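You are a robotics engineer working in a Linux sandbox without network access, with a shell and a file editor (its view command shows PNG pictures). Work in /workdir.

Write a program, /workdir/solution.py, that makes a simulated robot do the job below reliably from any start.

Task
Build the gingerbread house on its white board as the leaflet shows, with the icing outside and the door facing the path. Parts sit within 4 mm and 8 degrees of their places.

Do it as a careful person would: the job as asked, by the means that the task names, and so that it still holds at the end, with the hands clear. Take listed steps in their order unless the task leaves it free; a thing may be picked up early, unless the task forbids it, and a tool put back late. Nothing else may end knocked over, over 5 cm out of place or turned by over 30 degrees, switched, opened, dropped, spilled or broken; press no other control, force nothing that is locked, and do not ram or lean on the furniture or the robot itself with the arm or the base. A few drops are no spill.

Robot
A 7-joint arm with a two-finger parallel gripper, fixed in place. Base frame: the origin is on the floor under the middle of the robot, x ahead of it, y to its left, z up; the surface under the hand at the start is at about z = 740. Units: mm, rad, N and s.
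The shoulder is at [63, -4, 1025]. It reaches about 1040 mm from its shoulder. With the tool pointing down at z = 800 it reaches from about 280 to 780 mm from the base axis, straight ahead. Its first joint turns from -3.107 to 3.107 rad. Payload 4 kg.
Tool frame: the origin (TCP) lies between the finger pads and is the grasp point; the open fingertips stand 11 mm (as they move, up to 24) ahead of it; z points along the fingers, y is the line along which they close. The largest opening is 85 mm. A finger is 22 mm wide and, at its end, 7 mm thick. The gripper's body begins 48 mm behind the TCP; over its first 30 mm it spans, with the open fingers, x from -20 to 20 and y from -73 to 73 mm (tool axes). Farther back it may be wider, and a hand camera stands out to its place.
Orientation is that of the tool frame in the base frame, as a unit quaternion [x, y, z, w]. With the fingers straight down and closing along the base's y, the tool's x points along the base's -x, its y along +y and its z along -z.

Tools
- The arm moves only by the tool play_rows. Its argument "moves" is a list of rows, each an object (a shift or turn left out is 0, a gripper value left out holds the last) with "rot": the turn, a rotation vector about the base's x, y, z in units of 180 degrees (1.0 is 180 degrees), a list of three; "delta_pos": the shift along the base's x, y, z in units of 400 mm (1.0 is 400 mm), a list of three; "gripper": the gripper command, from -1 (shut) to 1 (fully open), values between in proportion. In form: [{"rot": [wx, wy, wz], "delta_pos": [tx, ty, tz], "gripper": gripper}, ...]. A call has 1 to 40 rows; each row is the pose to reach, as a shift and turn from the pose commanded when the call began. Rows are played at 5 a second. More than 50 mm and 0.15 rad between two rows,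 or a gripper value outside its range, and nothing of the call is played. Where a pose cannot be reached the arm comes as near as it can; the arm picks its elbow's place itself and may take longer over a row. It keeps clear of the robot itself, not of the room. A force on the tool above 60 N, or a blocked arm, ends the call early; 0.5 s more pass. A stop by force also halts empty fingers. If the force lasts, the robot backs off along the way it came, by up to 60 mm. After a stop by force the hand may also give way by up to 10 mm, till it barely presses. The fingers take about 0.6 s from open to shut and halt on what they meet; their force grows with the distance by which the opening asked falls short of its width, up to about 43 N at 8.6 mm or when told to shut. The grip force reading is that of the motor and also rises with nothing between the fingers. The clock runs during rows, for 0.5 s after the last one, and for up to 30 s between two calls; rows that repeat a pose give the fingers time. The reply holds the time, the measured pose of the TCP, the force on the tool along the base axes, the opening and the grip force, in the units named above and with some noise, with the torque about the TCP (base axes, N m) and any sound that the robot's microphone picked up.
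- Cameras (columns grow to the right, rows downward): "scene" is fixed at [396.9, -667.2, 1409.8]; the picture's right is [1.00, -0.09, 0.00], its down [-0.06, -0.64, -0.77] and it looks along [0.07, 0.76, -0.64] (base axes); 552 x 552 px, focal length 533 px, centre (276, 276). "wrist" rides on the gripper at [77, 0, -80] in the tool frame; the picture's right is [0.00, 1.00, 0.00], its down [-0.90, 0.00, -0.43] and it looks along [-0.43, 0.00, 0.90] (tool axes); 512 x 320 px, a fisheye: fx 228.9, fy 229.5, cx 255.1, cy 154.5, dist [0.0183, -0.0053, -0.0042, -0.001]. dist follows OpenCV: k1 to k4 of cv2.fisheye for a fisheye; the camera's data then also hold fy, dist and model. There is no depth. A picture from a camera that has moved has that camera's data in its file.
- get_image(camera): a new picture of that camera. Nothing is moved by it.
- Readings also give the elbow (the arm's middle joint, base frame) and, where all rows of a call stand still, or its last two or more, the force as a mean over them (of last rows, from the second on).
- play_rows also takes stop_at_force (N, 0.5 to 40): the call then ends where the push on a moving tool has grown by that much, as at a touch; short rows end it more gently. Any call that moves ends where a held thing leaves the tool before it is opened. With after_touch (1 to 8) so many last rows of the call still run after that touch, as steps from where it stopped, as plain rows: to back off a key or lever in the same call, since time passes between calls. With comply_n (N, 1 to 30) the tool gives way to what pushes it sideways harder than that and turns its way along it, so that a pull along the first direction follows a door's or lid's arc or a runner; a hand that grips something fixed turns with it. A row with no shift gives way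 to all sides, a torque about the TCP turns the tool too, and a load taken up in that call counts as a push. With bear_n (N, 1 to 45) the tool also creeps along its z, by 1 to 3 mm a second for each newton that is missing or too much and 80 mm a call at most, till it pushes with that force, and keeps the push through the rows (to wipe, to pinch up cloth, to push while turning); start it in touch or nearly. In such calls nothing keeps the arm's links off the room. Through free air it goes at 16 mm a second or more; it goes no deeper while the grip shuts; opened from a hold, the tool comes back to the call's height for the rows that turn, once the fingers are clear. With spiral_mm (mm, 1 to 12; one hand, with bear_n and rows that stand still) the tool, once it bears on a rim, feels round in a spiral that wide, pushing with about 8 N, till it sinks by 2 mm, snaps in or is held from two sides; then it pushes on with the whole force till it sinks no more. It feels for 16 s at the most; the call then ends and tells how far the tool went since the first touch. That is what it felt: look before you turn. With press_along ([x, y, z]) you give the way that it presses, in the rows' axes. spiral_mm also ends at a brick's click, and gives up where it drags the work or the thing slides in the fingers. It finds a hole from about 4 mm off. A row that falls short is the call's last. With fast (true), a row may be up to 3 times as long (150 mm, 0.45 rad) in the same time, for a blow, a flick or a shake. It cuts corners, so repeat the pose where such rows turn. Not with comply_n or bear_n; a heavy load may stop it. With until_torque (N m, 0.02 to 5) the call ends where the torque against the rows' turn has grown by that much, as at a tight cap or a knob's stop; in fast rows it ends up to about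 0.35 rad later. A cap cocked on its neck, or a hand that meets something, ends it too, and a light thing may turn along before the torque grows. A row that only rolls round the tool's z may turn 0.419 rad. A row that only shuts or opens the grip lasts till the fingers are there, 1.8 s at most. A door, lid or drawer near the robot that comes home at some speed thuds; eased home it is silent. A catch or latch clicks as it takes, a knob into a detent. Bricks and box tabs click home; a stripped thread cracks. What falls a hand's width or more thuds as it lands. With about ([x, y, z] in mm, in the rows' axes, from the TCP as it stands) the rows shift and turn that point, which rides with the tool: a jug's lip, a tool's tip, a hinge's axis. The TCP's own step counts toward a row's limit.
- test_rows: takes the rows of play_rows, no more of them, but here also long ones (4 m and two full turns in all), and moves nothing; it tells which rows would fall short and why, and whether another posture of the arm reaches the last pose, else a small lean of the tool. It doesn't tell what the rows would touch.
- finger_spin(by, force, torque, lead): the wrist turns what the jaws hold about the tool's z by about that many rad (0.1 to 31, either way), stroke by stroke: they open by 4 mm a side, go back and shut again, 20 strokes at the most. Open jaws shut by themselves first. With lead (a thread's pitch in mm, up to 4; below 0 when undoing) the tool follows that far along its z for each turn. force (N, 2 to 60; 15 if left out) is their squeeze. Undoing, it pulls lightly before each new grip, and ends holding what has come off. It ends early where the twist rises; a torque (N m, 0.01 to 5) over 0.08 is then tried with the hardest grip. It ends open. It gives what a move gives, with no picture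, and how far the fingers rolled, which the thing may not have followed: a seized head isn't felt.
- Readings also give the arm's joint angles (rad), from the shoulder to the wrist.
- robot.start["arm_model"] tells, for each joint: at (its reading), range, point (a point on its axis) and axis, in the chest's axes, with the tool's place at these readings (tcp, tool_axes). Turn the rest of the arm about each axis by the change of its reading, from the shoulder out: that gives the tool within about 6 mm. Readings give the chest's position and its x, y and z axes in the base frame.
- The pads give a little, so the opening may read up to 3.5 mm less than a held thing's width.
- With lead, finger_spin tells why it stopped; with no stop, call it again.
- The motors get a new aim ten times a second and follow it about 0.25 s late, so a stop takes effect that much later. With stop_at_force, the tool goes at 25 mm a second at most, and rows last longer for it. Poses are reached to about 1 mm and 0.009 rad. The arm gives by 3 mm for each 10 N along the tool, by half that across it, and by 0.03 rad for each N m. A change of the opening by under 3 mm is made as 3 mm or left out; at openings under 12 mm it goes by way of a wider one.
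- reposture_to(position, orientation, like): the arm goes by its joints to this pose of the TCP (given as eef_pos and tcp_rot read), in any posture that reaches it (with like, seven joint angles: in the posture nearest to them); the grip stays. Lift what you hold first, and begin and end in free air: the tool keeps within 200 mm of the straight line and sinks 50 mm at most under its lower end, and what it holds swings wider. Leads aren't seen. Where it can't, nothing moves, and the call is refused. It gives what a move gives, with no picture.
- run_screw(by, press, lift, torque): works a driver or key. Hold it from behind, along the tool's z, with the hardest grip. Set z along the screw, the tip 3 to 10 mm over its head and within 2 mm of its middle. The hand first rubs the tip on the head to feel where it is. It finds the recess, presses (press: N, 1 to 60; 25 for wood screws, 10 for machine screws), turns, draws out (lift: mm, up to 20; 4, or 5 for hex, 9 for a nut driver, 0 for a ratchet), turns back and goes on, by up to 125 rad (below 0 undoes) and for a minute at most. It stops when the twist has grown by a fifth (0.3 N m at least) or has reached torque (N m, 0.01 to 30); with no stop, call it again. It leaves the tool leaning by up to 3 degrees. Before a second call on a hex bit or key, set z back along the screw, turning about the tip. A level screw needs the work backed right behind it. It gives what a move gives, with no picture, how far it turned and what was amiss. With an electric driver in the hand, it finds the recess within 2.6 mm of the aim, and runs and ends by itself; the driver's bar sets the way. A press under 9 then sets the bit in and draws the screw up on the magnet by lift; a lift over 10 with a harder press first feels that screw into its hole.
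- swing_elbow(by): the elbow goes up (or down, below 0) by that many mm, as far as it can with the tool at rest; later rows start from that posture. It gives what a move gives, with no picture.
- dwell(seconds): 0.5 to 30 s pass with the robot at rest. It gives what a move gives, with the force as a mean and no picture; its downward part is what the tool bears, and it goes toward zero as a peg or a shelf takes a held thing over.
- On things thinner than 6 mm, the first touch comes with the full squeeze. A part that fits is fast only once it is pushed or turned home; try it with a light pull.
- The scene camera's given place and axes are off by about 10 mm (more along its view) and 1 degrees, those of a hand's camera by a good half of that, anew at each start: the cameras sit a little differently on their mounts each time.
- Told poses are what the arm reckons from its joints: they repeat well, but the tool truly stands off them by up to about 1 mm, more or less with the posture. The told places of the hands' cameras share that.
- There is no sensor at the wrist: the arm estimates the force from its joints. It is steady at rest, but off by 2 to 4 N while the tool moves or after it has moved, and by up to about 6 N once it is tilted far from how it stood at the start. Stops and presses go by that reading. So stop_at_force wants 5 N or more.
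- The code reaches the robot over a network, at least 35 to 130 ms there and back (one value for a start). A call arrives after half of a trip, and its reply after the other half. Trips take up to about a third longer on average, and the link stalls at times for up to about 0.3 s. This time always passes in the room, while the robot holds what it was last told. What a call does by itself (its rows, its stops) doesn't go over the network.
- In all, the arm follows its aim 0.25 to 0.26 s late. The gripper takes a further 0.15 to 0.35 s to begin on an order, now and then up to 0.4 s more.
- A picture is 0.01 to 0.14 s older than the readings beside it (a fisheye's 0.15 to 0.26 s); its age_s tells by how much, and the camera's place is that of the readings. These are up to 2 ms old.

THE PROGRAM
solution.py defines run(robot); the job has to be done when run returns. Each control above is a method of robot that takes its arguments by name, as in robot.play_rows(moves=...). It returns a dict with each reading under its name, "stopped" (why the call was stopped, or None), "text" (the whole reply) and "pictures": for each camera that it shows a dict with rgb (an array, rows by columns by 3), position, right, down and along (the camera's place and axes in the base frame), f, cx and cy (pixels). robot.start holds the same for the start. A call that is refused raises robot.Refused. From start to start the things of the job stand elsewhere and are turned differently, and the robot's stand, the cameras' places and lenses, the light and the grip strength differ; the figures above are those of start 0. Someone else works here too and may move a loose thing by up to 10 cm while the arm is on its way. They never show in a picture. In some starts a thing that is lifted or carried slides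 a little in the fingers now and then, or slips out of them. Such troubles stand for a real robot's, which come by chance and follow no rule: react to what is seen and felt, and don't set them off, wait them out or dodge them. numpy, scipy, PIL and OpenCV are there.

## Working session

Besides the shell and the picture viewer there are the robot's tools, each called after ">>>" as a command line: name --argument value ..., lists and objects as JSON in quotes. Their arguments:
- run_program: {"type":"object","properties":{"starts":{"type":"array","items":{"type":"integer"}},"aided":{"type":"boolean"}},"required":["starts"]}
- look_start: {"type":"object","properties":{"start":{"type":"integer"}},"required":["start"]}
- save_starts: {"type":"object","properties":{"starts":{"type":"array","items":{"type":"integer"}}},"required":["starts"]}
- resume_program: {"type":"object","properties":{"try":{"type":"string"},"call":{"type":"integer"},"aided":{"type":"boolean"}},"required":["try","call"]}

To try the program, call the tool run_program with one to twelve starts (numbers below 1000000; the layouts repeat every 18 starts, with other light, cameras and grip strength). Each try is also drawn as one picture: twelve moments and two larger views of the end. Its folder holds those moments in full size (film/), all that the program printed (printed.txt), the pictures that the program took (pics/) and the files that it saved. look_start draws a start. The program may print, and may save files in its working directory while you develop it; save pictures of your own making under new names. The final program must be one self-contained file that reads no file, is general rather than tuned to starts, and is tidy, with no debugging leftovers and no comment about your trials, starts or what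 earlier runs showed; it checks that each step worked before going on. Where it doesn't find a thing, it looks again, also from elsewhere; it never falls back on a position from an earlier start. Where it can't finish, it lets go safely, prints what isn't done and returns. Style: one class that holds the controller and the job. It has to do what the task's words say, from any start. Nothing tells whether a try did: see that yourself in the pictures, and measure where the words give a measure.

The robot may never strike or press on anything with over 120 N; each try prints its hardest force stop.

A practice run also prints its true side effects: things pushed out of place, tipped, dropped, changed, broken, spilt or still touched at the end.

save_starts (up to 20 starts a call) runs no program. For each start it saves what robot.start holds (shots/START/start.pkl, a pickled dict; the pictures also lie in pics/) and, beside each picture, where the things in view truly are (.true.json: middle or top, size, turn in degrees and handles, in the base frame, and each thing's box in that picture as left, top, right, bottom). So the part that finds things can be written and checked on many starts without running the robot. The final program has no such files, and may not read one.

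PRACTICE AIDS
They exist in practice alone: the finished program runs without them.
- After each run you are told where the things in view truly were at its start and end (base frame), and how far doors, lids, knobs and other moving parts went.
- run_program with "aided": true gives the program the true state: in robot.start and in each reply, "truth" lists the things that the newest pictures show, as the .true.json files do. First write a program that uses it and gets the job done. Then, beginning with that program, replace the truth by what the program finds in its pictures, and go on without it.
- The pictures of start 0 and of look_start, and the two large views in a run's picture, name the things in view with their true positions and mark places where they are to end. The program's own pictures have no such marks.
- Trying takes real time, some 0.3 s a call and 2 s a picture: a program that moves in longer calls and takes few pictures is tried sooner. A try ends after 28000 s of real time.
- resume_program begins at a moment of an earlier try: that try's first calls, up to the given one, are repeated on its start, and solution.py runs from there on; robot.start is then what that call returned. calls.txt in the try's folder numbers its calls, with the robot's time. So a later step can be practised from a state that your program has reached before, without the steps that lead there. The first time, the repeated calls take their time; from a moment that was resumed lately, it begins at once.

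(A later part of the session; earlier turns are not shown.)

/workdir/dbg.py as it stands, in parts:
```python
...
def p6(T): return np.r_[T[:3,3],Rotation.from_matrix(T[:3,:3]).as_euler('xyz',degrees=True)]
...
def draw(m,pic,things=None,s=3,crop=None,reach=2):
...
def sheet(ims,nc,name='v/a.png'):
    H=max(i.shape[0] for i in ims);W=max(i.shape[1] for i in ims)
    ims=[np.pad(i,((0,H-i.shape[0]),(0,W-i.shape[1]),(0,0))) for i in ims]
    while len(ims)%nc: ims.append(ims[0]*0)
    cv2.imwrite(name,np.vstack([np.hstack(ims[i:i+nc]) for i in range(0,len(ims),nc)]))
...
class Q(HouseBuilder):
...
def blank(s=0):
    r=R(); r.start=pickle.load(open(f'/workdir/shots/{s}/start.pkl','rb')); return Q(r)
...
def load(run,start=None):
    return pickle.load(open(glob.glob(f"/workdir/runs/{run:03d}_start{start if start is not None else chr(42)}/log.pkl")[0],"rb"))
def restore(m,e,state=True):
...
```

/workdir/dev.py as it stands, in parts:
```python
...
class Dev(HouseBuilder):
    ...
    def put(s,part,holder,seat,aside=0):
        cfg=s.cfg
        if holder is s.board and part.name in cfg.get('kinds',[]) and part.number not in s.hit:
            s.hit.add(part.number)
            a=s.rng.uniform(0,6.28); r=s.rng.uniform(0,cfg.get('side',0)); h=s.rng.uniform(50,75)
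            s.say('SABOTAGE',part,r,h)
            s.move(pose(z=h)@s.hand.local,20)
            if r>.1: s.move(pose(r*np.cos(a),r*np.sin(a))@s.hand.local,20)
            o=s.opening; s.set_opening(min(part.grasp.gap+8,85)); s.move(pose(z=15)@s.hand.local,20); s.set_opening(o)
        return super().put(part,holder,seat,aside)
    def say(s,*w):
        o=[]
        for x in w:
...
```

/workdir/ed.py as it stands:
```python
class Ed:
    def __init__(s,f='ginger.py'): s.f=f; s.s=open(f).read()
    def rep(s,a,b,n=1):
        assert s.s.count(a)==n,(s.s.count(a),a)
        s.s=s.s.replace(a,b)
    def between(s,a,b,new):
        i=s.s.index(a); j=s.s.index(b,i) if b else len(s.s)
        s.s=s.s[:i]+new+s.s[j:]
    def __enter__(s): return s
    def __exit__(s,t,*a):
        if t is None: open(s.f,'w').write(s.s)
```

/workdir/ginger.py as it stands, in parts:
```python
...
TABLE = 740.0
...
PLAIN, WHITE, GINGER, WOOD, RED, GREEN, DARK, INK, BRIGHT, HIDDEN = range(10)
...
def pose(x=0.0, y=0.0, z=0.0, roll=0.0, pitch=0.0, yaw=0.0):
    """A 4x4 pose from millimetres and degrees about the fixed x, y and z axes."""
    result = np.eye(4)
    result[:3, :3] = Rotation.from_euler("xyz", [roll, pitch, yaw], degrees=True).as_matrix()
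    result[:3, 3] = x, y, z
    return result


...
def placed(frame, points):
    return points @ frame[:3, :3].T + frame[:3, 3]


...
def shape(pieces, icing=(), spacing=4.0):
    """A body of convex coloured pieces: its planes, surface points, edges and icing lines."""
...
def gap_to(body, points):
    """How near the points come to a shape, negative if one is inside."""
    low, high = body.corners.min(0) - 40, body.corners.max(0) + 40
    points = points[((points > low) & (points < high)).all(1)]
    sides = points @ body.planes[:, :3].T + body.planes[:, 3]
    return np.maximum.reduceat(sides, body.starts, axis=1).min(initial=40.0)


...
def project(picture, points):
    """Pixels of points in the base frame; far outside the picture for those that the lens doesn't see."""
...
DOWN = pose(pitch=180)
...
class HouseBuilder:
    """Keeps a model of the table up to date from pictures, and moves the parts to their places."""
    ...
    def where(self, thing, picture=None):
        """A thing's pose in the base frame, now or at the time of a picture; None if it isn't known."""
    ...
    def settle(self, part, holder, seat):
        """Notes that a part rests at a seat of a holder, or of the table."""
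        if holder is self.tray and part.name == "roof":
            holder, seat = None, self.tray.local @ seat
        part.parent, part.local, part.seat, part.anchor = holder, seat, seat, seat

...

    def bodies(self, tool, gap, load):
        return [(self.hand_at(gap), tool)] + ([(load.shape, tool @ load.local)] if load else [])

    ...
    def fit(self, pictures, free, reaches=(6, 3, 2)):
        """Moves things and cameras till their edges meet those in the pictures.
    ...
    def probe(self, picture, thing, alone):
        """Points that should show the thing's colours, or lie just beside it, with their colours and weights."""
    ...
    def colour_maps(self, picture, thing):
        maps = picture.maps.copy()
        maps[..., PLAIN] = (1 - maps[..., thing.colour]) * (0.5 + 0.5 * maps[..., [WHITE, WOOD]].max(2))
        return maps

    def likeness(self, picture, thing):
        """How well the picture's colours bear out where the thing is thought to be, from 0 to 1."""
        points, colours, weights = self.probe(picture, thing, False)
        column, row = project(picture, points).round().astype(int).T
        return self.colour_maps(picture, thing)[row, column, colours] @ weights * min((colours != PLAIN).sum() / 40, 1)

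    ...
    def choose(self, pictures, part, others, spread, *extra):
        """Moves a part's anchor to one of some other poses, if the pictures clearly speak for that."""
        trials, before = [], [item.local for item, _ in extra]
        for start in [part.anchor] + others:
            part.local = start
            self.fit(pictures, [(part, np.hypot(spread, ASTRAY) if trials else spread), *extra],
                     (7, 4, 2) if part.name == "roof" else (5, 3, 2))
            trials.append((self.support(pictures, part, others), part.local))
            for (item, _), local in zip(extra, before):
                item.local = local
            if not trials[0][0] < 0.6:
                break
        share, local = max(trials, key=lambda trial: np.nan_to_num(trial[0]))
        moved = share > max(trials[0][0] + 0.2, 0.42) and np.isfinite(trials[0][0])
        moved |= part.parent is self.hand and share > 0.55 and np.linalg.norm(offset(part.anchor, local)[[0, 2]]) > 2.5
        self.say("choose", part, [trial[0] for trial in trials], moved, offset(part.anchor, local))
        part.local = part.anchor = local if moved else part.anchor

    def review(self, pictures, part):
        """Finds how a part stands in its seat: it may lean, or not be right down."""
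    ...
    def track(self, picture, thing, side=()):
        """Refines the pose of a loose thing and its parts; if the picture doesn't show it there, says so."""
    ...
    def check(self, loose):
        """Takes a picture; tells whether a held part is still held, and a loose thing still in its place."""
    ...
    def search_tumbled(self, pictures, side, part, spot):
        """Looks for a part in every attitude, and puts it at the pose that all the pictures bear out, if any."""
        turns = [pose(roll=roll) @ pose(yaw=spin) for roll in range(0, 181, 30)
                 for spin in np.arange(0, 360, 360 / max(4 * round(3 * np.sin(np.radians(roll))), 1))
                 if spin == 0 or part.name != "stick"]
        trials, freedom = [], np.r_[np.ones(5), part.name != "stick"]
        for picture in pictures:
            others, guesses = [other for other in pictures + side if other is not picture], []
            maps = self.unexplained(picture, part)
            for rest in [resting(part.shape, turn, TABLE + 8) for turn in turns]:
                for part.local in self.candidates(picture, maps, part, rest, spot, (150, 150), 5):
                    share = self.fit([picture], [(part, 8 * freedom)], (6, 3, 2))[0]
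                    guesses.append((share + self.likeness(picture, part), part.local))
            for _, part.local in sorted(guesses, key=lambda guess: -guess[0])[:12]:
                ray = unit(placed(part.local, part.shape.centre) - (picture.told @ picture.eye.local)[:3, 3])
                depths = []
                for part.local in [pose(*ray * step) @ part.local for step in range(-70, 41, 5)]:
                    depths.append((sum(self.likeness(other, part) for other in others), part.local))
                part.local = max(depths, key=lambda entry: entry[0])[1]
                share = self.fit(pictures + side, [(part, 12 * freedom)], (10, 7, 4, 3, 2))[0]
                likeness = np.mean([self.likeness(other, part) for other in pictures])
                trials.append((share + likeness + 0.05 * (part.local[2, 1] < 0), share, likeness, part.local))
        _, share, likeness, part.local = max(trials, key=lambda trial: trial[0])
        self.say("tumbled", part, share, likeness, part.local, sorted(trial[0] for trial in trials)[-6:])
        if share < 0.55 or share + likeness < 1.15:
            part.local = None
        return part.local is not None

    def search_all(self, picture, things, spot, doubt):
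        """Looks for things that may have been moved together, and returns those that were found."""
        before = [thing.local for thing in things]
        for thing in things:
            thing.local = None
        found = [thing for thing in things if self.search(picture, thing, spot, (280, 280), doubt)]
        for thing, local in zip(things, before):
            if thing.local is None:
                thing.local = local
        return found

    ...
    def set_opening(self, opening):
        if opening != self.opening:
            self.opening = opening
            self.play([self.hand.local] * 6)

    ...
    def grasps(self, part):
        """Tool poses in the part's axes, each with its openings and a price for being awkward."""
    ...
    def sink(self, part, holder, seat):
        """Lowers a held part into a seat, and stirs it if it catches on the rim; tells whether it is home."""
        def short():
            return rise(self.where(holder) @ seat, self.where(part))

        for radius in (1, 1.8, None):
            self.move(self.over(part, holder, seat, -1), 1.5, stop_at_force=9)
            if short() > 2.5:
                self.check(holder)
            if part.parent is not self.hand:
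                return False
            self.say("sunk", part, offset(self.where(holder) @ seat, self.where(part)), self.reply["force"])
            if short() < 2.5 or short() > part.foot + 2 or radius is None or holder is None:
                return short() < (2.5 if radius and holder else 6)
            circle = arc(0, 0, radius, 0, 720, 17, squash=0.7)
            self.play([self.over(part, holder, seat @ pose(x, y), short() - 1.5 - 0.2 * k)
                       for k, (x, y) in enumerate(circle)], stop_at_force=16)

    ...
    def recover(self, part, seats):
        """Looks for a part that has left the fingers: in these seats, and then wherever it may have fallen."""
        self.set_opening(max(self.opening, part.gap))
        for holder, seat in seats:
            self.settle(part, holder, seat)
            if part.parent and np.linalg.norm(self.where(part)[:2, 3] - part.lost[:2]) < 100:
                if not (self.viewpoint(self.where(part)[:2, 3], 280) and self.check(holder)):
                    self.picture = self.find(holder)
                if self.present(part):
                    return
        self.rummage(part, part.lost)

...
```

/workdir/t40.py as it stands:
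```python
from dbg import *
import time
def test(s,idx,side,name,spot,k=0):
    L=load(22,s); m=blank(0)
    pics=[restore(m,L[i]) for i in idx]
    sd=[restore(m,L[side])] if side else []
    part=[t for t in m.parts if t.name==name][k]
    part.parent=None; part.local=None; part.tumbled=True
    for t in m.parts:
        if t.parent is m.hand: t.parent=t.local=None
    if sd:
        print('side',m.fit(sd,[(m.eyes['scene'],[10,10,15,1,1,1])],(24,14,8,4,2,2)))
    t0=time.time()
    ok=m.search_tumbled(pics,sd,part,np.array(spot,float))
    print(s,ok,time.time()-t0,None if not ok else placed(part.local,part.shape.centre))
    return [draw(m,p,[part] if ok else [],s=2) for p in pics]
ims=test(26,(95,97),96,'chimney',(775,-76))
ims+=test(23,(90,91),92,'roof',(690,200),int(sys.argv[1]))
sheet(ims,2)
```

```bash
cd /workdir; cat > t42.py <<'E'
from dbg import *
import re
from collections import defaultdict
ginger.HouseBuilder.say=lambda *a:None
Q.say=lambda *a:None
m=blank(0); d=defaultdict(list)
for f in sorted(glob.glob('runs/02[24]_*/dev.txt')):
    L=pickle.load(open(f.replace('dev.txt','log.pkl'),'rb'))
    for l in open(f):
        if l[0]=='#': idx=int(l[1:].split()[0])
        k=re.match(r'\s*present ([a-z ]+) ([\d.]+) ([\d.]+)',l)
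        if k and k[1] in('stick','tree') and L[idx]['camera']=='wrist':
            p=restore(m,L[idx])
            prev=L[idx-1]['state'][0]
            c=[t for t in m.parts if t.name==k[1] and t.parent not in(None,m.hand) and prev[t.number][0] in(-1,None)]
            if not c: continue
            t=c[0]; m.track(p,t.parent); m.fit([p],[(t,t.play)],(5,3,2))
            pts,col,w=m.probe(p,t,False); cc,rr=project(p,pts).round().astype(int).T
            v=m.colour_maps(p,t)[rr,cc,col]
            d[k[1]].append((float(k[2])+float(k[3]),f[5:8],f[14:16],idx,k[2],k[3],{int(c):(round(float(v[col==c].mean()),2),int((col==c).sum())) for c in set(col)}))
for k,v in d.items():
    print(k)
    for x in sorted(v,key=lambda x:x[0])[:22]: print('  ',*x[1:])
E
python t42.py
```

```text
tree
   024 2/ 13 0.08 0.33 {0: (1.0, 79), 2: (0.0, 46), 5: (0.0, 135)}
   024 1/ 13 0.05 0.37 {0: (1.0, 66), 2: (0.0, 194)}
   024 2/ 25 0.09 0.33 {0: (1.0, 79), 2: (0.0, 46), 5: (0.0, 135)}
   024 1/ 25 0.10 0.37 {0: (1.0, 66), 2: (0.0, 194)}
   024 3/ 13 0.11 0.37 {0: (1.0, 66), 2: (0.0, 194)}
   024 3/ 31 0.07 0.41 {0: (0.99, 85), 2: (0.0, 174)}
   024 4/ 13 0.10 0.40 {0: (1.0, 120), 2: (0.0, 69), 5: (0.0, 71)}
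   024 4/ 24 0.10 0.40 {0: (1.0, 121), 2: (0.0, 67), 5: (0.0, 72)}
   022 32 115 0.81 0.44 {0: (0.98, 119), 2: (0.1, 110), 5: (0.0, 31)}
   022 19 114 0.77 0.50 {0: (1.0, 117), 2: (0.16, 135), 5: (0.0, 7)}
   022 21 116 0.91 0.54 {0: (0.98, 112), 2: (0.21, 145), 5: (0.0, 1)}
   022 20 144 0.91 0.60 {0: (0.99, 116), 2: (0.35, 136), 5: (0.0, 5)}
   022 36 113 0.96 0.59 {0: (0.99, 119), 2: (0.44, 125), 5: (0.0, 16)}
   022 37 119 0.96 0.61 {0: (0.97, 109), 2: (0.36, 141), 5: (0.09, 5)}
   022 31 184 0.84 0.75 {0: (0.95, 116), 2: (0.71, 140), 5: (0.0, 4)}
   022 19 132 0.82 0.78 {0: (0.87, 86), 2: (0.88, 135), 5: (0.0, 5)}
   022 21 130 0.82 0.81 {0: (0.91, 103), 2: (0.81, 142), 5: (0.0, 2)}
   022 32 129 1.00 0.63 {0: (0.94, 111), 2: (0.69, 104), 5: (0.0, 36)}
   022 25 176 0.96 0.70 {0: (0.94, 109), 2: (0.98, 88), 5: (0.0, 53)}
   022 20 126 1.00 0.67 {0: (0.99, 117), 2: (0.84, 87), 5: (0.0, 53)}
   022 27 169 1.00 0.67 {0: (0.97, 108), 2: (0.79, 105), 5: (0.0, 36)}
   022 27 155 1.00 0.68 {0: (0.97, 97), 2: (0.95, 88), 5: (0.0, 53)}
stick
   024 1/ 37 0.03 0.59 {0: (0.99, 102), 1: (0.8, 63), 4: (0.0, 95)}
   024 4/ 36 0.01 0.64 {0: (0.99, 109), 1: (0.91, 67), 4: (0.0, 84)}
   024 1/ 76 0.17 0.55 {0: (0.94, 100), 1: (0.72, 65), 4: (0.0, 95)}
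   024 3/ 81 0.12 0.65 {0: (1.0, 110), 1: (0.92, 68), 4: (0.0, 82)}
   024 4/ 62 0.22 0.57 {0: (0.95, 101), 1: (0.81, 62), 4: (0.0, 97)}
   024 3/ 43 0.18 0.65 {0: (1.0, 110), 1: (0.91, 67), 4: (0.0, 83)}
   024 2/ 37 0.31 0.57 {0: (0.98, 100), 1: (0.73, 67), 4: (0.0, 93)}
   024 2/ 49 0.40 0.61 {0: (0.98, 104), 1: (0.88, 64), 4: (0.0, 92)}
   024 4/ 76 0.48 0.62 {0: (0.96, 97), 1: (0.92, 72), 4: (0.0, 91)}
   024 1/ 70 0.60 0.61 {0: (0.94, 100), 1: (0.74, 66), 4: (0.0, 94)}
   022 37 161 0.49 0.85 {0: (0.85, 100), 1: (0.7, 64), 4: (0.97, 96)}
   022 32 157 0.58 0.91 {0: (0.85, 95), 1: (0.91, 68), 4: (0.97, 95)}
   022 19 160 0.63 0.90 {0: (0.88, 102), 1: (0.83, 62), 4: (0.97, 96)}
   022 21 144 0.64 0.91 {0: (0.89, 102), 1: (0.87, 63), 4: (0.98, 95)}
   022 19 146 0.63 0.94 {0: (0.94, 96), 1: (0.89, 66), 4: (0.98, 98)}
   022 37 147 0.63 0.94 {0: (0.93, 95), 1: (0.9, 67), 4: (0.98, 98)}
   022 20 173 0.83 0.78 {0: (0.8, 100), 1: (0.48, 51), 4: (0.97, 109)}
   022 30 196 0.72 0.93 {0: (0.85, 92), 1: (0.95, 63), 4: (0.99, 105)}
   024 1/ 61 0.70 0.95 {0: (0.99, 96), 1: (0.92, 64), 4: (0.93, 100)}
   022 21 158 0.73 0.93 {0: (0.93, 96), 1: (0.88, 66), 4: (0.96, 98)}
   022 27 199 0.93 0.73 {0: (0.72, 106), 1: (0.36, 49), 4: (0.99, 105)}
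   022 31 198 0.73 0.93 {0: (0.87, 99), 1: (0.95, 59), 4: (0.97, 102)}
```

```bash
cd /workdir; cat > t43.py <<'E'
from dbg import *
m=blank(0); ims=[]
for r,s,i in ((22,32,115),(22,25,176),(22,19,114),(22,27,169),(22,32,3),(22,19,5),(22,25,201),(22,20,5)):
    L=load(r,s); p=restore(m,L[min(i,len(L)-2)])
    if i<8: 
        for t,(pp,l) in zip(m.things,L[8]['state'][0]): t.local=l; t.parent=None if pp is None else m.hand if pp==-1 else m.things[pp]
    ts=[t for t in m.parts if t.name=='tree']
    cs=[project(p,placed(m.where(t),t.shape.centre)[None])[0] for t in ts]
    k=np.argmin([np.linalg.norm(c-[256,160]) for c in cs]); x,y=cs[k].astype(int); t=ts[k]
    h=60 if i>8 else 30
    im=draw(m,p,[],s=180//h,crop=(max(x-h,0),max(y-h,0),x+h,y+h)); ims.append(im)
    pts,col,w=m.probe(p,t,False); cc,rr=project(p,pts).round().astype(int).T
    for c in (GINGER,GREEN):
        if (col==c).any():
            rgb=np.median(p.rgb[rr,cc][col==c],0); lg=np.log(rgb+.03)
            print(s,i,c,rgb,'hue',np.degrees(np.arctan2(lg[1]-lg[2],lg[0]-lg[1])).round(),'str',np.hypot(lg[1]-lg[2],lg[0]-lg[1]).round(2),lg[0].round(2))
sheet(ims,4)
E
python t43.py
```

```text
32 115 2 [0.84 0.64 0.42] hue 58.0 str 0.48 -0.14
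32 115 5 [0.78 0.64 0.42] hue 64.0 str 0.43 -0.21
25 176 2 [0.56 0.33 0.18] hue 46.0 str 0.75 -0.52
25 176 5 [0.55 0.41 0.28] hue 52.0 str 0.45 -0.55
19 114 2 [0.86 0.69 0.44] hue 62.0 str 0.48 -0.11
19 114 5 [0.8  0.71 0.54] hue 66.0 str 0.28 -0.18
27 169 2 [0.72 0.43 0.22] hue 52.0 str 0.78 -0.28
27 169 5 [0.71 0.49 0.27] hue 57.0 str 0.66 -0.3
32 3 2 [0.75 0.54 0.33] hue 54.0 str 0.55 -0.25
32 3 5 [0.58 0.47 0.29] hue 65.0 str 0.48 -0.49
19 5 2 [0.78 0.6  0.41] hue 57.0 str 0.45 -0.21Traceback (most recent call last):
  File "/workdir/t43.py", line 8, in <module>
    cs=[project(p,placed(m.where(t),t.shape.centre)[None])[0] for t in ts]
                  ~~~~~~^^^^^^^^^^^^^^^^^^^^^^^^^^^
  File "/workdir/ginger.py", line 49, in placed
    return points @ frame[:3, :3].T + frame[:3, 3]
                    ~~~~~^^^^^^^^
TypeError: 'NoneType' object is not subscriptable
```

View /workdir/v/a.png

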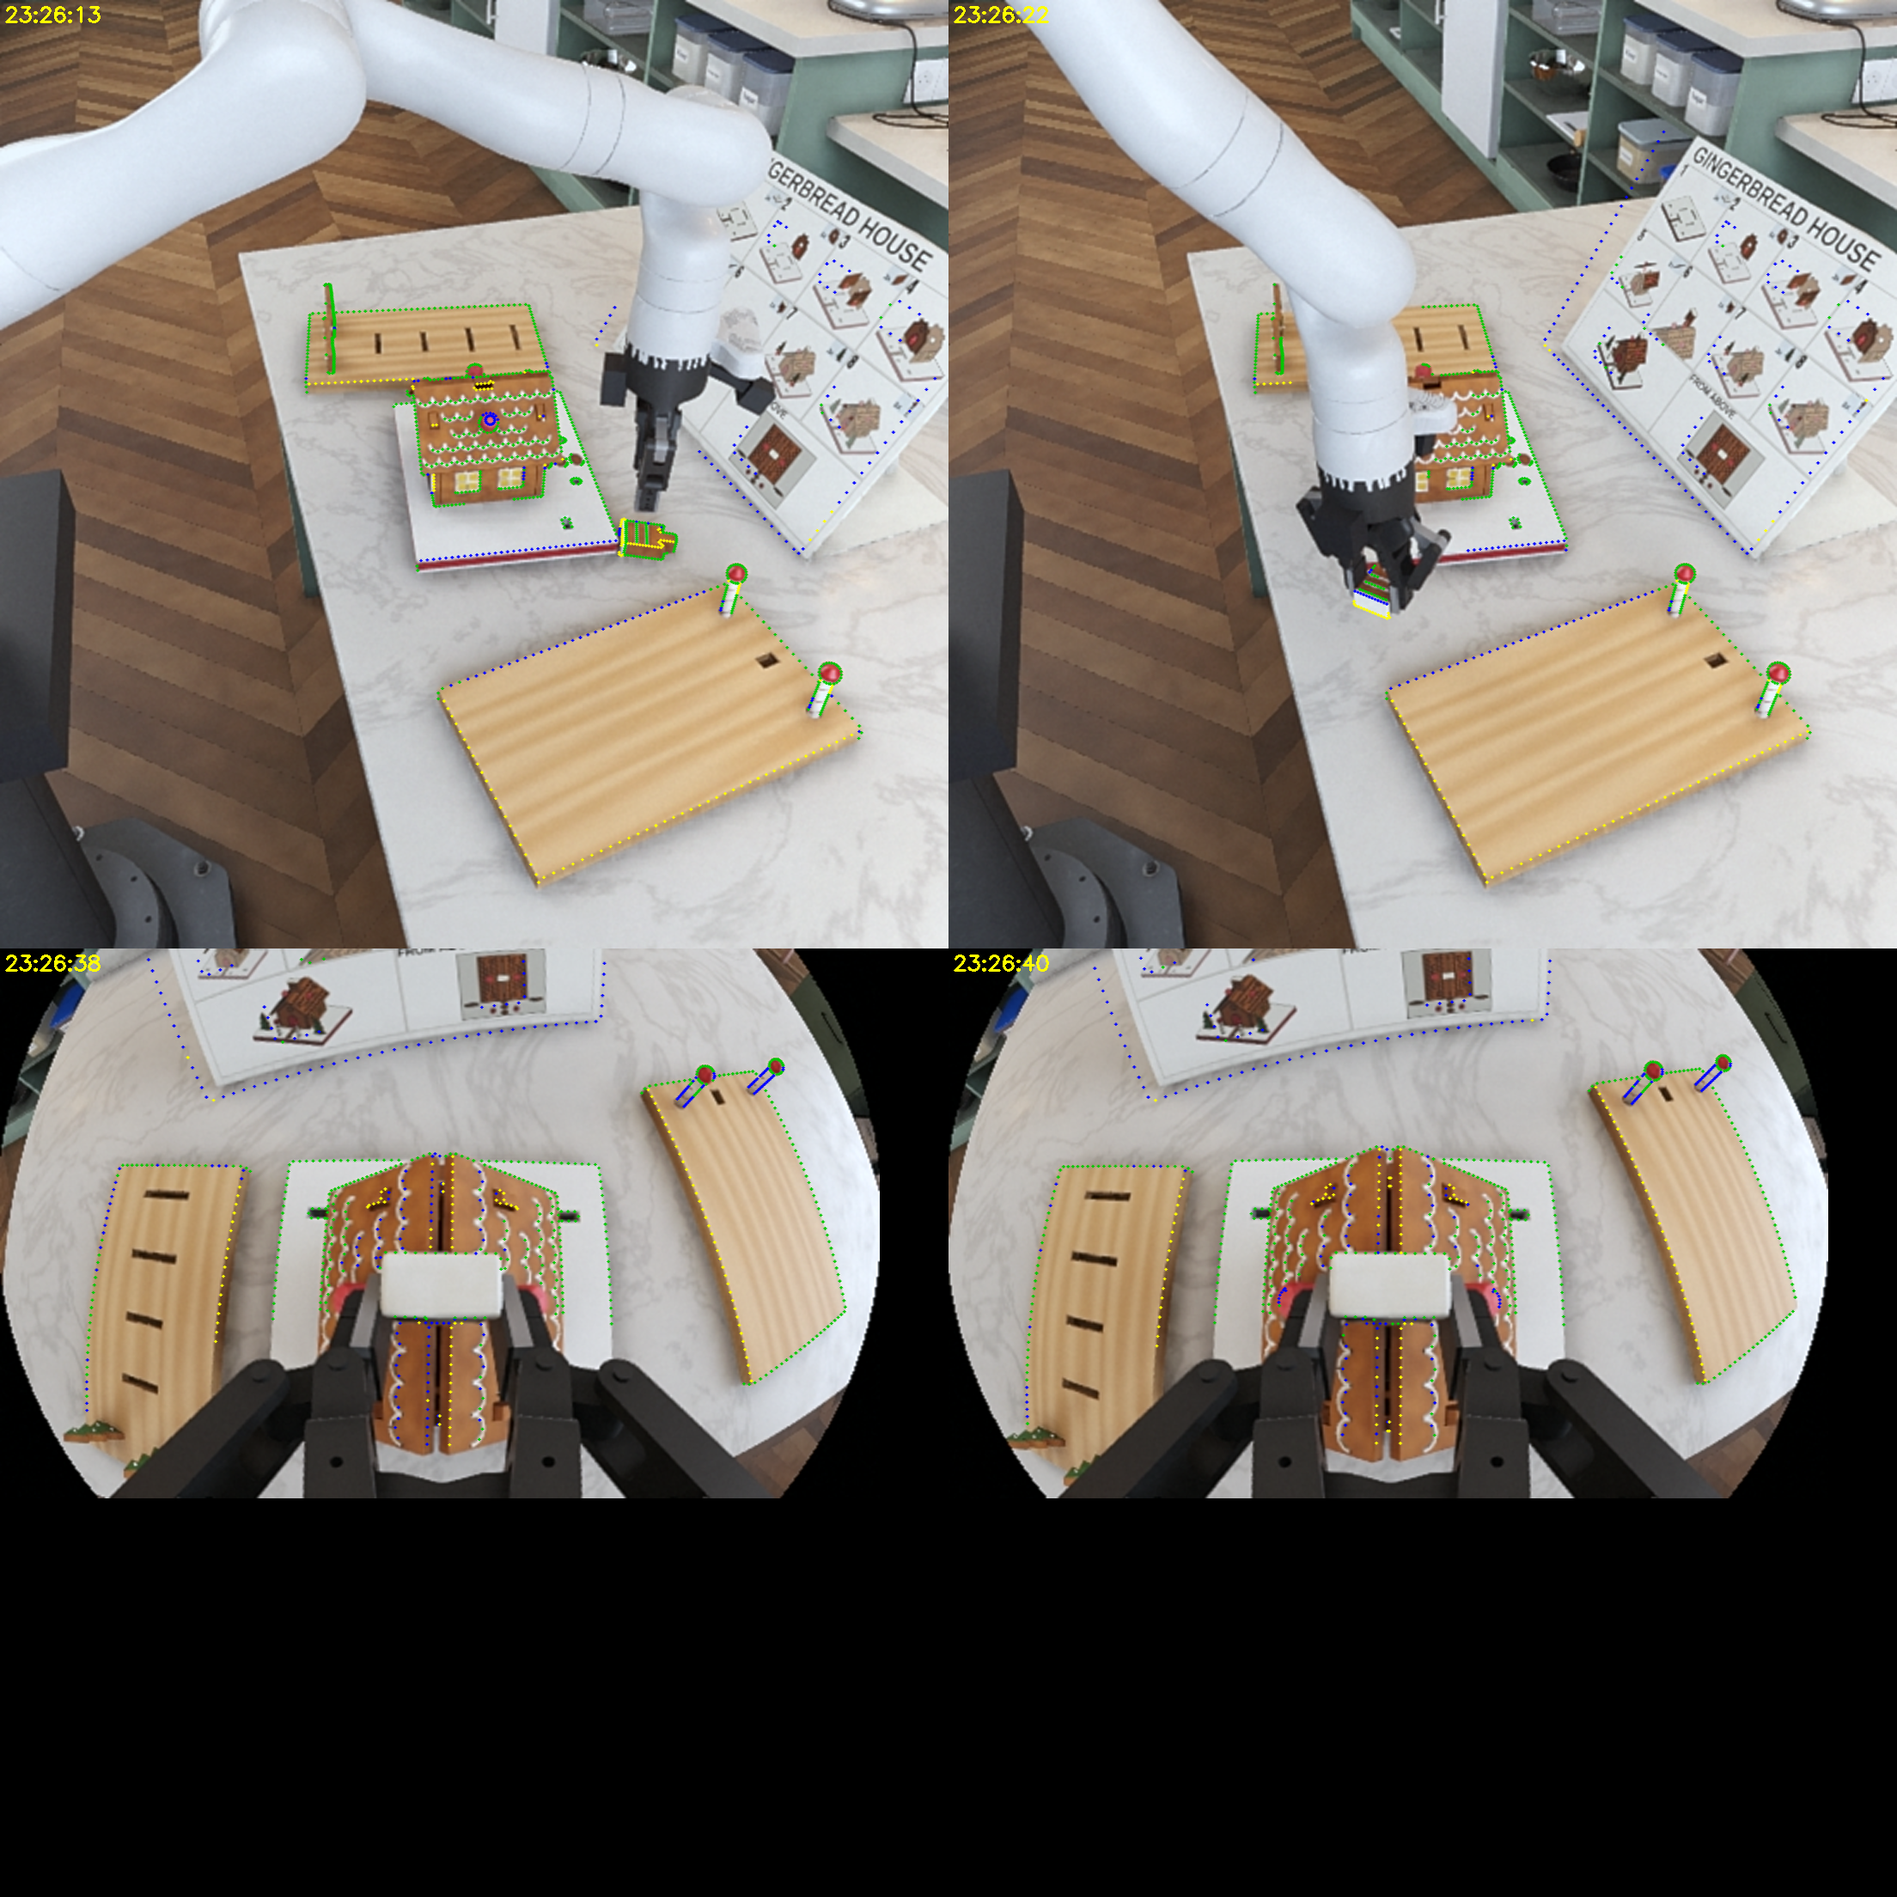

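```bash
cd /workdir; cat > e5.py <<'E'
from ed import Ed
with Ed() as e:
    e.rep('''        part.local = part.anchor
        return share + likeness > 1
''','''        points, colours, _ = self.probe(self.picture, part, False)
        column, row = project(self.picture, points[colours == RED]).round().astype(int).T
        part.local = part.anchor
        return share + likeness > 1 and (part.name != "stick" or self.picture.maps[row, column, RED].sum() > 20)
''')
    e.between('''                likeness = np.mean([self.likeness(other, part) for other in pictures])''','''    def search_all(''','''                likeness = np.mean([self.likeness(other, part) for other in pictures])
                self.say("guess", part, share, likeness, self.clearance(part), part.local)
                if share > 0.7 and share + likeness > 1.5 and -4 < self.clearance(part) < 5:
                    trials.append((share + likeness + 0.05 * (part.local[2, 1] < 0), part.local))
        part.local = max(trials, key=lambda trial: trial[0])[1] if trials else None
        self.say("tumbled", part, part.local, sorted(trial[0] for trial in trials)[-6:])
        return bool(trials)

''')
    e.rep('''    def bodies(self, tool''','''    def clearance(self, part):
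        """How far a loose part is from the table or the nearest other thing, negative if it is inside."""
        points = placed(part.local, part.shape.cloud)
        return min(points[:, 2].min() - TABLE,
                   *(gap_to(thing.shape, placed(np.linalg.inv(self.where(thing)), points)) for thing in self.things
                     if thing is not part and self.where(thing) is not None))

    def bodies(self, tool''')
    e.rep('''        for holder, seat in seats:
            self.settle(part, holder, seat)
            if part.parent and np.linalg.norm(self.where(part)[:2, 3] - part.lost[:2]) < 100:
''','''        for holder, seat in sorted(seats, key=lambda s: np.linalg.norm((self.where(s[0]) @ s[1])[:3, 3] - part.lost)):
            self.settle(part, holder, seat)
            if part.parent:
''')
    e.rep('''            if short() > 2.5:
                self.check(holder)''','''            if short() > 2.5 or part.name == "stick":
                self.check(holder)''')
with Ed('dev.py') as e:
    e.rep("s.set_opening(o)\n","s.set_opening(o)\n            s.check(None)\n            if part.parent is not s.hand: return False\n")
E
python e5.py; python t40.py 0 | grep -v guess; cat slides.py | head -40; python slides.py 22 | cut -c1-150 | head -70
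```

```text
side [np.float64(0.9062091977368343)]
   tumbled chimney [786.75 -70.71 747.12 -89.26  -0.4  -67.39] [1.89 1.89 1.89 1.89 1.89 1.89]
26 True 29.75027298927307 [811.95 -60.21 747.47]
side [np.float64(0.8777253196116918)]
   tumbled roof [ 743.99  244.77  779.14 -125.39   -0.45  126.66] [1.8  1.81 1.81 1.81 1.81 1.81]
23 True 63.017088890075684 [736.01 238.9  772.35]
from dbg import *
import sys,re
m=blank(0)
def events(run,s):
    L=load(run,s); prev=None; out=[]
    for i,e in enumerate(L):
        th=e['state'][0]; held=[k for k,(p,l) in enumerate(th) if p==-1]
        if e['camera']!='wrist': continue
        if not held: prev=None; continue
        part=m.things[held[0]]; d=e['data']
        told=pose(*d['position']); told[:3,:3]=np.array([d['right'],d['down'],d['along']]).T
        tool=told@np.linalg.inv(CAMERA)
        mine=placed(tool@th[held[0]][1],part.shape.centre)
        c=[t for t in e['truth'] or [] if NAMES.get(t['name'])==part.name]
        if not c: out.append((i,e['tag'],part.name,'unseen')); continue
        t=min(c,key=lambda t:np.linalg.norm(mine-t['centre']))
        loc=placed(np.linalg.inv(tool),np.array(t['centre'],float))
        if prev is None or prev[0]!=held[0]: t0=e['reply']['clock']; z0=tool[2,3]
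        elif np.linalg.norm(loc-prev[1])>2.2:
            out.append((i,e['tag'],part.name,'moved',(loc-prev[1]).round(0).tolist(),'t %.0f-%.0f'%(prev[2]-t0,e['reply']['clock']-t0),'z %.0f-%.0f'%(prev[3]-z0,tool[2,3]-z0),'tilt',t['tilt'],'gap',e['reply']['finger_gap'],'F',prev[4]))
        prev=(held[0],loc,e['reply']['clock'],tool[2,3],e['reply']['gripper_force'])
    return out
if __name__=='__main__':
  for a in sys.argv[1:]:
    for f in sorted(glob.glob(f'runs/{int(a):03d}_start*/log.pkl')):
        s=int(re.search(r'start(\d+)',f)[1])
        for o in events(int(a),s): print(a,s,*o)
22 19 66 approach roof moved [1.0, -0.0, 2.0] t 2-10 z 28-161 tilt 39 gap 17.9 F 17.6
22 19 110 approach tree moved [0.0, -1.0, 6.0] t 16-20 z 186-37 tilt 1 gap 6.7 F 28.8
22 20 50 sink wall moved [1.0, 1.0, -2.0] t 20-26 z 9-7 tilt 4 gap 6.8 F 20.4
22 20 64 put door gable moved [-0.0, -1.0, 4.0] t 10-14 z 39-19 tilt 0 gap 6.8 F 20.9
22 20 92 approach roof moved [-1.0, 2.0, 4.0] t 2-10 z 28-159 tilt 40 gap 18.0 F 10.2
22 20 106 approach chimney moved [-1.0, 2.0, 3.0] t 2-11 z 28-193 tilt 1 gap 18.4 F 21.1
22 20 120 approach tree moved [-0.0, 0.0, 3.0] t 2-6 z 28-187 tilt 0 gap 6.8 F 21.2
22 20 134 approach tree moved [-0.0, -0.0, 4.0] t 2-8 z 28-189 tilt 1 gap 6.8 F 20.6
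22 21 110 approach tree moved [0.0, -2.0, -0.0] t 2-16 z 28-188 tilt 0 gap 6.6 F 27.3
22 21 124 approach tree moved [2.0, -2.0, -1.0] t 2-16 z 28-189 tilt 1 gap 6.6 F 26.4
22 23 89 approach roof moved [-105.0, -0.0, 31.0] t 16-18 z 195-104 tilt 40 gap 13.2 F 15.7
22 25 11 approach window gable moved [-1.0, -2.0, 6.0] t 2-9 z 28-129 tilt 0 gap 6.8 F 21.9
22 25 86 approach wall moved [0.0, 0.0, 3.0] t 6-9 z 129-40 tilt 1 gap 6.8 F 22.1
22 25 98 approach wall moved [3.0, -1.0, 6.0] t 2-16 z 28-159 tilt 9 gap 6.8 F 21.4
22 26 25 approach wall moved [1.0, -0.0, 4.0] t 2-10 z 28-129 tilt 0 gap 6.9 F 24.6
22 26 68 approach roof moved [-0.0, 0.0, 3.0] t 6-9 z 161-100 tilt 37 gap 18.1 F 11.8
22 26 94 approach chimney moved [-22.0, -40.0, 164.0] t 2-4 z 28-147 tilt 89 gap 0.0 F 25.1
22 27 27 approach wall moved [0.0, 1.0, 7.0] t 6-9 z 130-40 tilt 1 gap 6.7 F 39.5
22 27 73 approach roof moved [3.0, 3.0, 132.0] t 2-4 z 28-124 tilt 0 gap 13.2 F 24.8
22 27 110 approach chimney moved [0.0, 2.0, 1.0] t 2-11 z 28-255 tilt 0 gap 34.3 F 39.7
22 31 57 approach door gable moved [1.0, 0.0, 5.0] t 2-9 z 28-158 tilt 0 gap 6.8 F 34.4
22 31 107 approach roof moved [3.0, 0.0, 122.0] t 2-4 z 28-117 tilt 0 gap 13.3 F 16.2
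22 31 120 approach roof moved [-0.0, -1.0, 4.0] t 2-7 z 28-189 tilt 40 gap 17.7 F 14.1
22 31 182 put tree moved [-0.0, -0.0, 15.0] t 12-16 z 38-18 tilt 0 gap 6.8 F 35.1
22 32 53 approach door gable moved [-1.0, -2.0, 1.0] t 2-16 z 28-129 tilt 1 gap 6.8 F 20.9
22 32 151 approach stick moved [1.0, -2.0, -0.0] t 2-15 z 28-188 tilt 1 gap 16.0 F 7.1
22 36 39 approach wall moved [-1.0, -2.0, 0.0] t 2-12 z 28-128 tilt 0 gap 6.8 F 36.9
```

```bash
cd /workdir; ls runs | cut -c1-3 | uniq -c | tail -9 | tr '\n' ' '; python slides.py 18 19 20 21 2>&1 | grep "roof" | cut -c1-150; grep -h "carry roof" runs/022_*/dev.txt | cut -c1-90
```

```text
      1 016       8 017       1 018       4 019       1 020      12 021      12 022       1 023       4 024 19 2 47 approach roof moved [2.0, -2.0, -1.0] t 2-10 z 27-192 tilt 40 gap 18.0 F 16.0
19 5 60 approach roof moved [-36.0, -32.0, 126.0] t 2-7 z 28-127 tilt 0 gap 12.4 F 16.3
19 5 67 take roof moved [-1.0, -1.0, 4.0] t 0-2 z 0-28 tilt 2 gap 17.2 F 16.0
19 5 68 approach roof moved [-69.0, -21.0, 114.0] t 2-8 z 28-197 tilt 40 gap 12.4 F 13.9
21 19 192 approach roof moved [-0.0, 0.0, 6.0] t 2-9 z 27-162 tilt 41 gap 17.6 F 17.9
21 25 45 take roof moved [7.0, 0.0, 34.0] t 0-2 z 0-29 tilt 0 gap 13.2 F 10.2
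21 25 52 approach roof moved [-4.0, -15.0, 139.0] t 2-4 z 28-129 tilt 0 gap 12.4 F 10.6
21 25 73 approach roof moved [-38.0, -11.0, 117.0] t 2-4 z 29-119 tilt 0 gap 13.2 F 10.6
21 27 59 approach roof moved [-14.0, 2.0, 40.0] t 16-17 z 123-33 tilt 0 gap 10.8 F 23.1
21 29 60 approach roof moved [-2.0, -0.0, 4.0] t 2-9 z 28-218 tilt 40 gap 17.6 F 15.6
21 34 63 approach roof moved [-0.0, -2.0, -1.0] t 2-12 z 28-166 tilt 39 gap 18.0 F 12.1
   carry roof 1.56 [ -0.  -0.  33. 180.   0. -90.]
   carry roof 2.36 [ -0.  -0.  33. 180.   0. -90.]
   carry roof 1.19 [ -0.  -0.  33. 180.   0. -90.]
   carry roof 4.04 [  0.   0.  33. 180.   0.  90.]
   carry roof 0.74 [ -0.  -0.  33. 180.   0. -90.]
   carry roof 2.97 [  0.   0.  33. 180.   0.  90.]
   carry roof 12.38 [  0.   0.  33. 180.   0.  90.]
   carry roof 46.57 [   0.      9.     34.46 -180.    -40.    -90.  ]
   carry roof 17.03 [ -1.22   2.11  34.55 180.    10.   120.  ]
   carry roof 28.62 [ -2.39   4.15  35.31 180.   -20.   -60.  ]
   carry roof 0.96 [ -0.  -0.  33. 180.   0. -90.]
   carry roof 4.27 [  0.   0.  33. 180.   0.  90.]
   carry roof 12.40 [  0.   0.  33. 180.   0.  90.]
   carry roof 12.29 [  0.   0.  33. 180.   0.  90.]
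   carry roof 50.07 [ -4.5    7.79  34.46 180.   -40.   -60.  ]
   carry roof 9.61 [  0.   0.  33. 180.   0.  90.]
   carry roof 60.81 [ -4.5    7.79  34.46 180.   -40.   -60.  ]
   carry roof 0.01 [  0.   0.  33. 180.   0.  90.]
   carry roof 99.23 [ -9.29   5.36  32.85 180.   -50.   -30.  ]
   carry roof 7.32 [  0.   0.  33. 180.   0.  90.]
   carry roof 7.51 [  0.   0.  33. 180.   0.  90.]
   carry roof 32.85 [   0.      7.     35.28 -180.    -30.    -90.  ]
   carry roof 2.51 [ -0.  -0.  33. 180.   0. -90.]
   carry roof 2.77 [  0.   0.  33. 180.   0.  90.]
   carry roof 9.98 [  0.   0.  33. 180.   0.  90.]
   carry roof 27.48 [  0.     4.79  35.31 180.   -20.   -90.  ]
   carry roof 1.57 [ -0.  -0.  33. 180.   0. -90.]
   carry roof 2.37 [ -0.  -0.  33. 180.   0. -90.]
   carry roof 2.38 [ -0.  -0.  33. 180.   0. -90.]
```

```bash
cd /workdir; cat > e6.py <<'E'
from ed import Ed
with Ed() as e:
    e.rep('''            extra, price = 0, price + abs(tilt) * 0.5 + tilt ** 2 / 100
            if part.name == "roof":
''','''            extra, ahead, price = 0, 0, price + abs(tilt) * 0.5 + tilt ** 2 / 100
            if part.name == "roof":
                ahead = 0.12 * tilt - 6.6 * np.sign(tilt)
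''')
    e.rep('''tool=pose(x, 0, z, yaw=yaw) @ pose(pitch=tilt) @ DOWN @ np.linalg.inv(pads), pads=pads, price=price,
                gap=part.gap + extra, grip=part.grip, width=part.width, release=part.width + 11 + extra,
                hover''','''tool=pose(x, 0, z, yaw=yaw) @ pose(ahead, pitch=tilt) @ DOWN @ np.linalg.inv(pads), pads=pads,
                price=price, gap=part.gap + extra, grip=part.grip, width=part.width, release=part.width + 11 + extra,
                hover''')
E
python e6.py; python - <<'E'
from dbg import *
m=blank(0); r=m.roofs[0]
for g in list(m.grasps(r))[:13]:
    c=placed(g.tool,np.array([[-11,0,24],[11,0,24.]])); print(p6(g.tool)[4].round(),c[:,[0,2]].round(1).tolist())
E
echo '{"kinds":["window gable","wall"],"steps":["window gable","wall"],"side":25}' > sabotage.json
```

```text
60.0 [[13.6, 28.1], [2.6, 9.0]]
50.0 [[15.3, 25.9], [1.2, 9.0]]
40.0 [[16.7, 23.1], [-0.2, 9.0]]
30.0 [[17.5, 20.0], [-1.5, 9.0]]
20.0 [[18.0, 16.5], [-2.7, 9.0]]
10.0 [[18.0, 12.8], [-3.7, 9.0]]
0.0 [[11.0, 9.0], [-11.0, 9.0]]
-10.0 [[3.7, 9.0], [-18.0, 12.8]]
-20.0 [[2.7, 9.0], [-18.0, 16.5]]
-30.0 [[1.5, 9.0], [-17.5, 20.0]]
-40.0 [[0.2, 9.0], [-16.7, 23.1]]
-50.0 [[-1.2, 9.0], [-15.3, 25.9]]
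-60.0 [[-2.6, 9.0], [-13.6, 28.1]]
```

>>> run_program --starts '[1,2,3,4]' --aided true

```text
start 1: the program ran to its end; ended at 514 s after 210 calls; force stops 0; side effects: none; picture: runs/025_start1/film.png
truly, at the start (base frame, mm): slotted house board middle [508.0, 170.0, 750.0], turned 103.0 degrees; gingerbread window gable middle [663.0, 454.0, 807.0], turned -84.0 degrees; gingerbread door gable middle [603.0, 448.0, 807.0], turned -84.0 degrees; gingerbread wall middle [544.0, 441.0, 783.0], turned -84.0 degrees; gingerbread roof middle [584.0, -200.0, 768.0], turned 86.0 degrees; gingerbread fir tree middle [420.0, 471.0, 784.0], turned -84.0 degrees; peppermint stick middle [669.0, -60.0, 781.0], turned -87.0 degrees; gingerbread wall middle [484.0, 435.0, 783.0], turned -84.0 degrees; gingerbread roof middle [439.0, -169.0, 768.0], turned -165.0 degrees; gingerbread fir tree middle [429.0, 387.0, 784.0], turned -84.0 degrees; peppermint stick middle [675.0, -180.0, 781.0], turned -87.0 degrees; gingerbread chimney middle [815.0, -86.0, 767.0], turned -42.0 degrees; roof rack middle [547.0, -127.0, 748.0], turned -87.0 degrees
truly, at the end (base frame, mm): slotted house board middle [508.0, 170.0, 750.0], turned 103.0 degrees; gingerbread window gable middle [439.0, 154.0, 811.0], turned -77.0 degrees; gingerbread door gable middle [603.0, 448.0, 807.0], turned -84.0 degrees; gingerbread wall middle [502.0, 116.0, 787.0], turned 14.0 degrees; gingerbread roof middle [584.0, -200.0, 768.0], turned 86.0 degrees; gingerbread fir tree middle [420.0, 471.0, 784.0], turned -84.0 degrees; peppermint stick middle [669.0, -60.0, 781.0], turned -87.0 degrees; gingerbread wall middle [479.0, 216.0, 787.0], turned -167.0 degrees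; gingerbread roof middle [439.0, -169.0, 768.0], turned -165.0 degrees; gingerbread fir tree middle [429.0, 387.0, 784.0], turned -84.0 degrees; peppermint stick middle [675.0, -180.0, 781.0], turned -87.0 degrees; roof rack middle [547.0, -127.0, 748.0], turned -87.0 degrees; wall rack middle [544.0, 441.0, 748.0], turned -84.0 degrees; leaflet middle [891.0, 215.0, 873.0], turned -86.0 degrees
Not done: []

start 2: the program ran to its end; ended at 473 s after 232 calls; force stops 0; side effects: none; picture: runs/025_start2/film.png
truly, at the start (base frame, mm): slotted house board middle [604.0, 119.0, 750.0], turned -74.0 degrees; gingerbread window gable middle [613.0, 439.0, 807.0], turned -76.0 degrees; gingerbread door gable middle [555.0, 425.0, 807.0], turned -76.0 degrees; gingerbread wall middle [497.0, 410.0, 783.0], turned -76.0 degrees; gingerbread roof middle [552.0, -197.0, 768.0], turned 78.0 degrees; gingerbread fir tree middle [370.0, 422.0, 784.0], turned -76.0 degrees; peppermint stick middle [642.0, -143.0, 781.0], turned -88.0 degrees; gingerbread wall middle [439.0, 396.0, 783.0], turned -76.0 degrees; gingerbread roof middle [374.0, -163.0, 768.0], turned -103.0 degrees; gingerbread fir tree middle [391.0, 341.0, 784.0], turned -76.0 degrees; peppermint stick middle [646.0, -263.0, 781.0], turned -88.0 degrees; gingerbread chimney middle [706.0, -93.0, 767.0], turned -179.0 degrees; wall rack middle [497.0, 410.0, 748.0], turned -76.0 degrees
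truly, at the end (base frame, mm): slotted house board middle [604.0, 119.0, 750.0], turned -74.0 degrees; gingerbread window gable middle [673.0, 138.0, 811.0], turned 105.0 degrees; gingerbread door gable middle [555.0, 425.0, 807.0], turned -76.0 degrees; gingerbread wall middle [607.0, 173.0, 787.0], turned -164.0 degrees; gingerbread roof middle [552.0, -197.0, 768.0], turned 78.0 degrees; gingerbread fir tree middle [370.0, 422.0, 784.0], turned -76.0 degrees; peppermint stick middle [642.0, -143.0, 781.0], turned -88.0 degrees; gingerbread wall middle [635.0, 74.0, 787.0], turned -164.0 degrees; gingerbread roof middle [374.0, -163.0, 768.0], turned -103.0 degrees; gingerbread fir tree middle [391.0, 341.0, 784.0], turned -76.0 degrees; peppermint stick middle [646.0, -263.0, 781.0], turned -88.0 degrees; gingerbread chimney middle [706.0, -93.0, 767.0], turned -179.0 degrees; leaflet middle [859.0, 131.0, 873.0], turned -90.0 degrees; roof rack middle [519.0, -207.0, 748.0], turned -88.0 degrees; wall rack middle [497.0, 410.0, 748.0], turned -76.0 degrees
/workdir/ginger.py:1371: UserWarning: Gimbal lock detected. Setting third angle to zero since it is not possible to uniquely determine all angles.
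  self.say("carry", part, grasp.price, grasp.tool, self.where(holder) @ seat)
Not done: []

start 3: the program ran to its end; ended at 353 s after 116 calls; force stops 0; side effects: none; picture: runs/025_start3/film.png
truly, at the start (base frame, mm): slotted house board middle [647.0, 104.0, 750.0], turned 93.0 degrees; gingerbread window gable middle [719.0, 418.0, 807.0], turned -83.0 degrees; gingerbread door gable middle [659.0, 411.0, 807.0], turned -83.0 degrees; gingerbread wall middle [600.0, 403.0, 783.0], turned -83.0 degrees; gingerbread roof middle [627.0, -164.0, 768.0], turned -95.0 degrees; gingerbread fir tree middle [475.0, 430.0, 784.0], turned -83.0 degrees; peppermint stick middle [717.0, -111.0, 781.0], turned -95.0 degrees; gingerbread wall middle [540.0, 395.0, 783.0], turned -83.0 degrees; gingerbread roof middle [476.0, -152.0, 768.0], turned 150.0 degrees; gingerbread fir tree middle [486.0, 346.0, 784.0], turned -83.0 degrees; peppermint stick middle [707.0, -231.0, 781.0], turned -95.0 degrees; gingerbread chimney middle [784.0, -106.0, 767.0], turned -81.0 degrees; roof rack middle [587.0, -161.0, 748.0], turned -95.0 degrees
truly, at the end (base frame, mm): slotted house board middle [647.0, 104.0, 750.0], turned 93.0 degrees; gingerbread window gable middle [576.0, 100.0, 811.0], turned -87.0 degrees; gingerbread door gable middle [659.0, 411.0, 807.0], turned -83.0 degrees; gingerbread wall middle [604.0, 404.0, 783.0], turned -83.0 degrees; gingerbread roof middle [627.0, -164.0, 768.0], turned -95.0 degrees; gingerbread fir tree middle [475.0, 430.0, 784.0], turned -83.0 degrees; peppermint stick middle [717.0, -111.0, 781.0], turned -95.0 degrees; gingerbread wall middle [579.0, 403.0, 786.0], turned -83.0 degrees; gingerbread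 roof middle [476.0, -152.0, 768.0], turned 150.0 degrees; gingerbread fir tree middle [486.0, 346.0, 784.0], turned -83.0 degrees; peppermint stick middle [707.0, -231.0, 781.0], turned -95.0 degrees; gingerbread chimney middle [784.0, -106.0, 767.0], turned -81.0 degrees; wall rack middle [600.0, 403.0, 748.0], turned -83.0 degrees
Stopped: the wall has fallen and is nowhere to be seen Not done: ['wall', 'wall']

start 4: the program ran to its end; ended at 816 s after 592 calls; force stops 0; side effects: none; picture: runs/025_start4/film.png
truly, at the start (base frame, mm): slotted house board middle [548.0, 51.0, 750.0], turned -100.0 degrees; gingerbread window gable middle [689.0, 382.0, 807.0], turned -82.0 degrees; gingerbread door gable middle [629.0, 373.0, 807.0], turned -82.0 degrees; gingerbread wall middle [570.0, 365.0, 783.0], turned -82.0 degrees; gingerbread roof middle [598.0, -236.0, 768.0], turned -91.0 degrees; gingerbread fir tree middle [445.0, 390.0, 784.0], turned -82.0 degrees; peppermint stick middle [684.0, -177.0, 781.0], turned -91.0 degrees; gingerbread wall middle [511.0, 356.0, 783.0], turned -82.0 degrees; gingerbread roof middle [441.0, -321.0, 768.0], turned -1.0 degrees; gingerbread fir tree middle [457.0, 306.0, 784.0], turned -82.0 degrees; peppermint stick middle [682.0, -297.0, 781.0], turned -91.0 degrees; gingerbread chimney middle [766.0, -111.0, 767.0], turned -83.0 degrees; wall rack middle [570.0, 365.0, 748.0], turned -82.0 degrees
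truly, at the end (base frame, mm): slotted house board middle [548.0, 51.0, 750.0], turned -100.0 degrees; gingerbread window gable middle [702.0, 362.0, 816.0], turned -82.0 degrees; gingerbread door gable middle [629.0, 374.0, 807.0], turned -82.0 degrees; gingerbread wall middle [576.0, 98.0, 787.0], turned 170.0 degrees; gingerbread roof middle [598.0, -236.0, 768.0], turned -91.0 degrees; gingerbread fir tree middle [445.0, 390.0, 784.0], turned -82.0 degrees; peppermint stick middle [684.0, -177.0, 781.0], turned -91.0 degrees; gingerbread wall middle [556.0, -3.0, 787.0], turned -10.0 degrees; gingerbread roof middle [441.0, -321.0, 768.0], turned -1.0 degrees; gingerbread fir tree middle [457.0, 307.0, 784.0], turned -82.0 degrees; peppermint stick middle [682.0, -297.0, 781.0], turned -91.0 degrees; gingerbread chimney middle [766.0, -111.0, 767.0], turned -83.0 degrees; wall rack middle [570.0, 365.0, 748.0], turned -82.0 degrees; leaflet middle [877.0, 154.0, 873.0], turned -95.0 degrees; roof rack middle [558.0, -235.0, 748.0], turned -91.0 degrees
Stopped: the board is nowhere to be seen Not done: []
```

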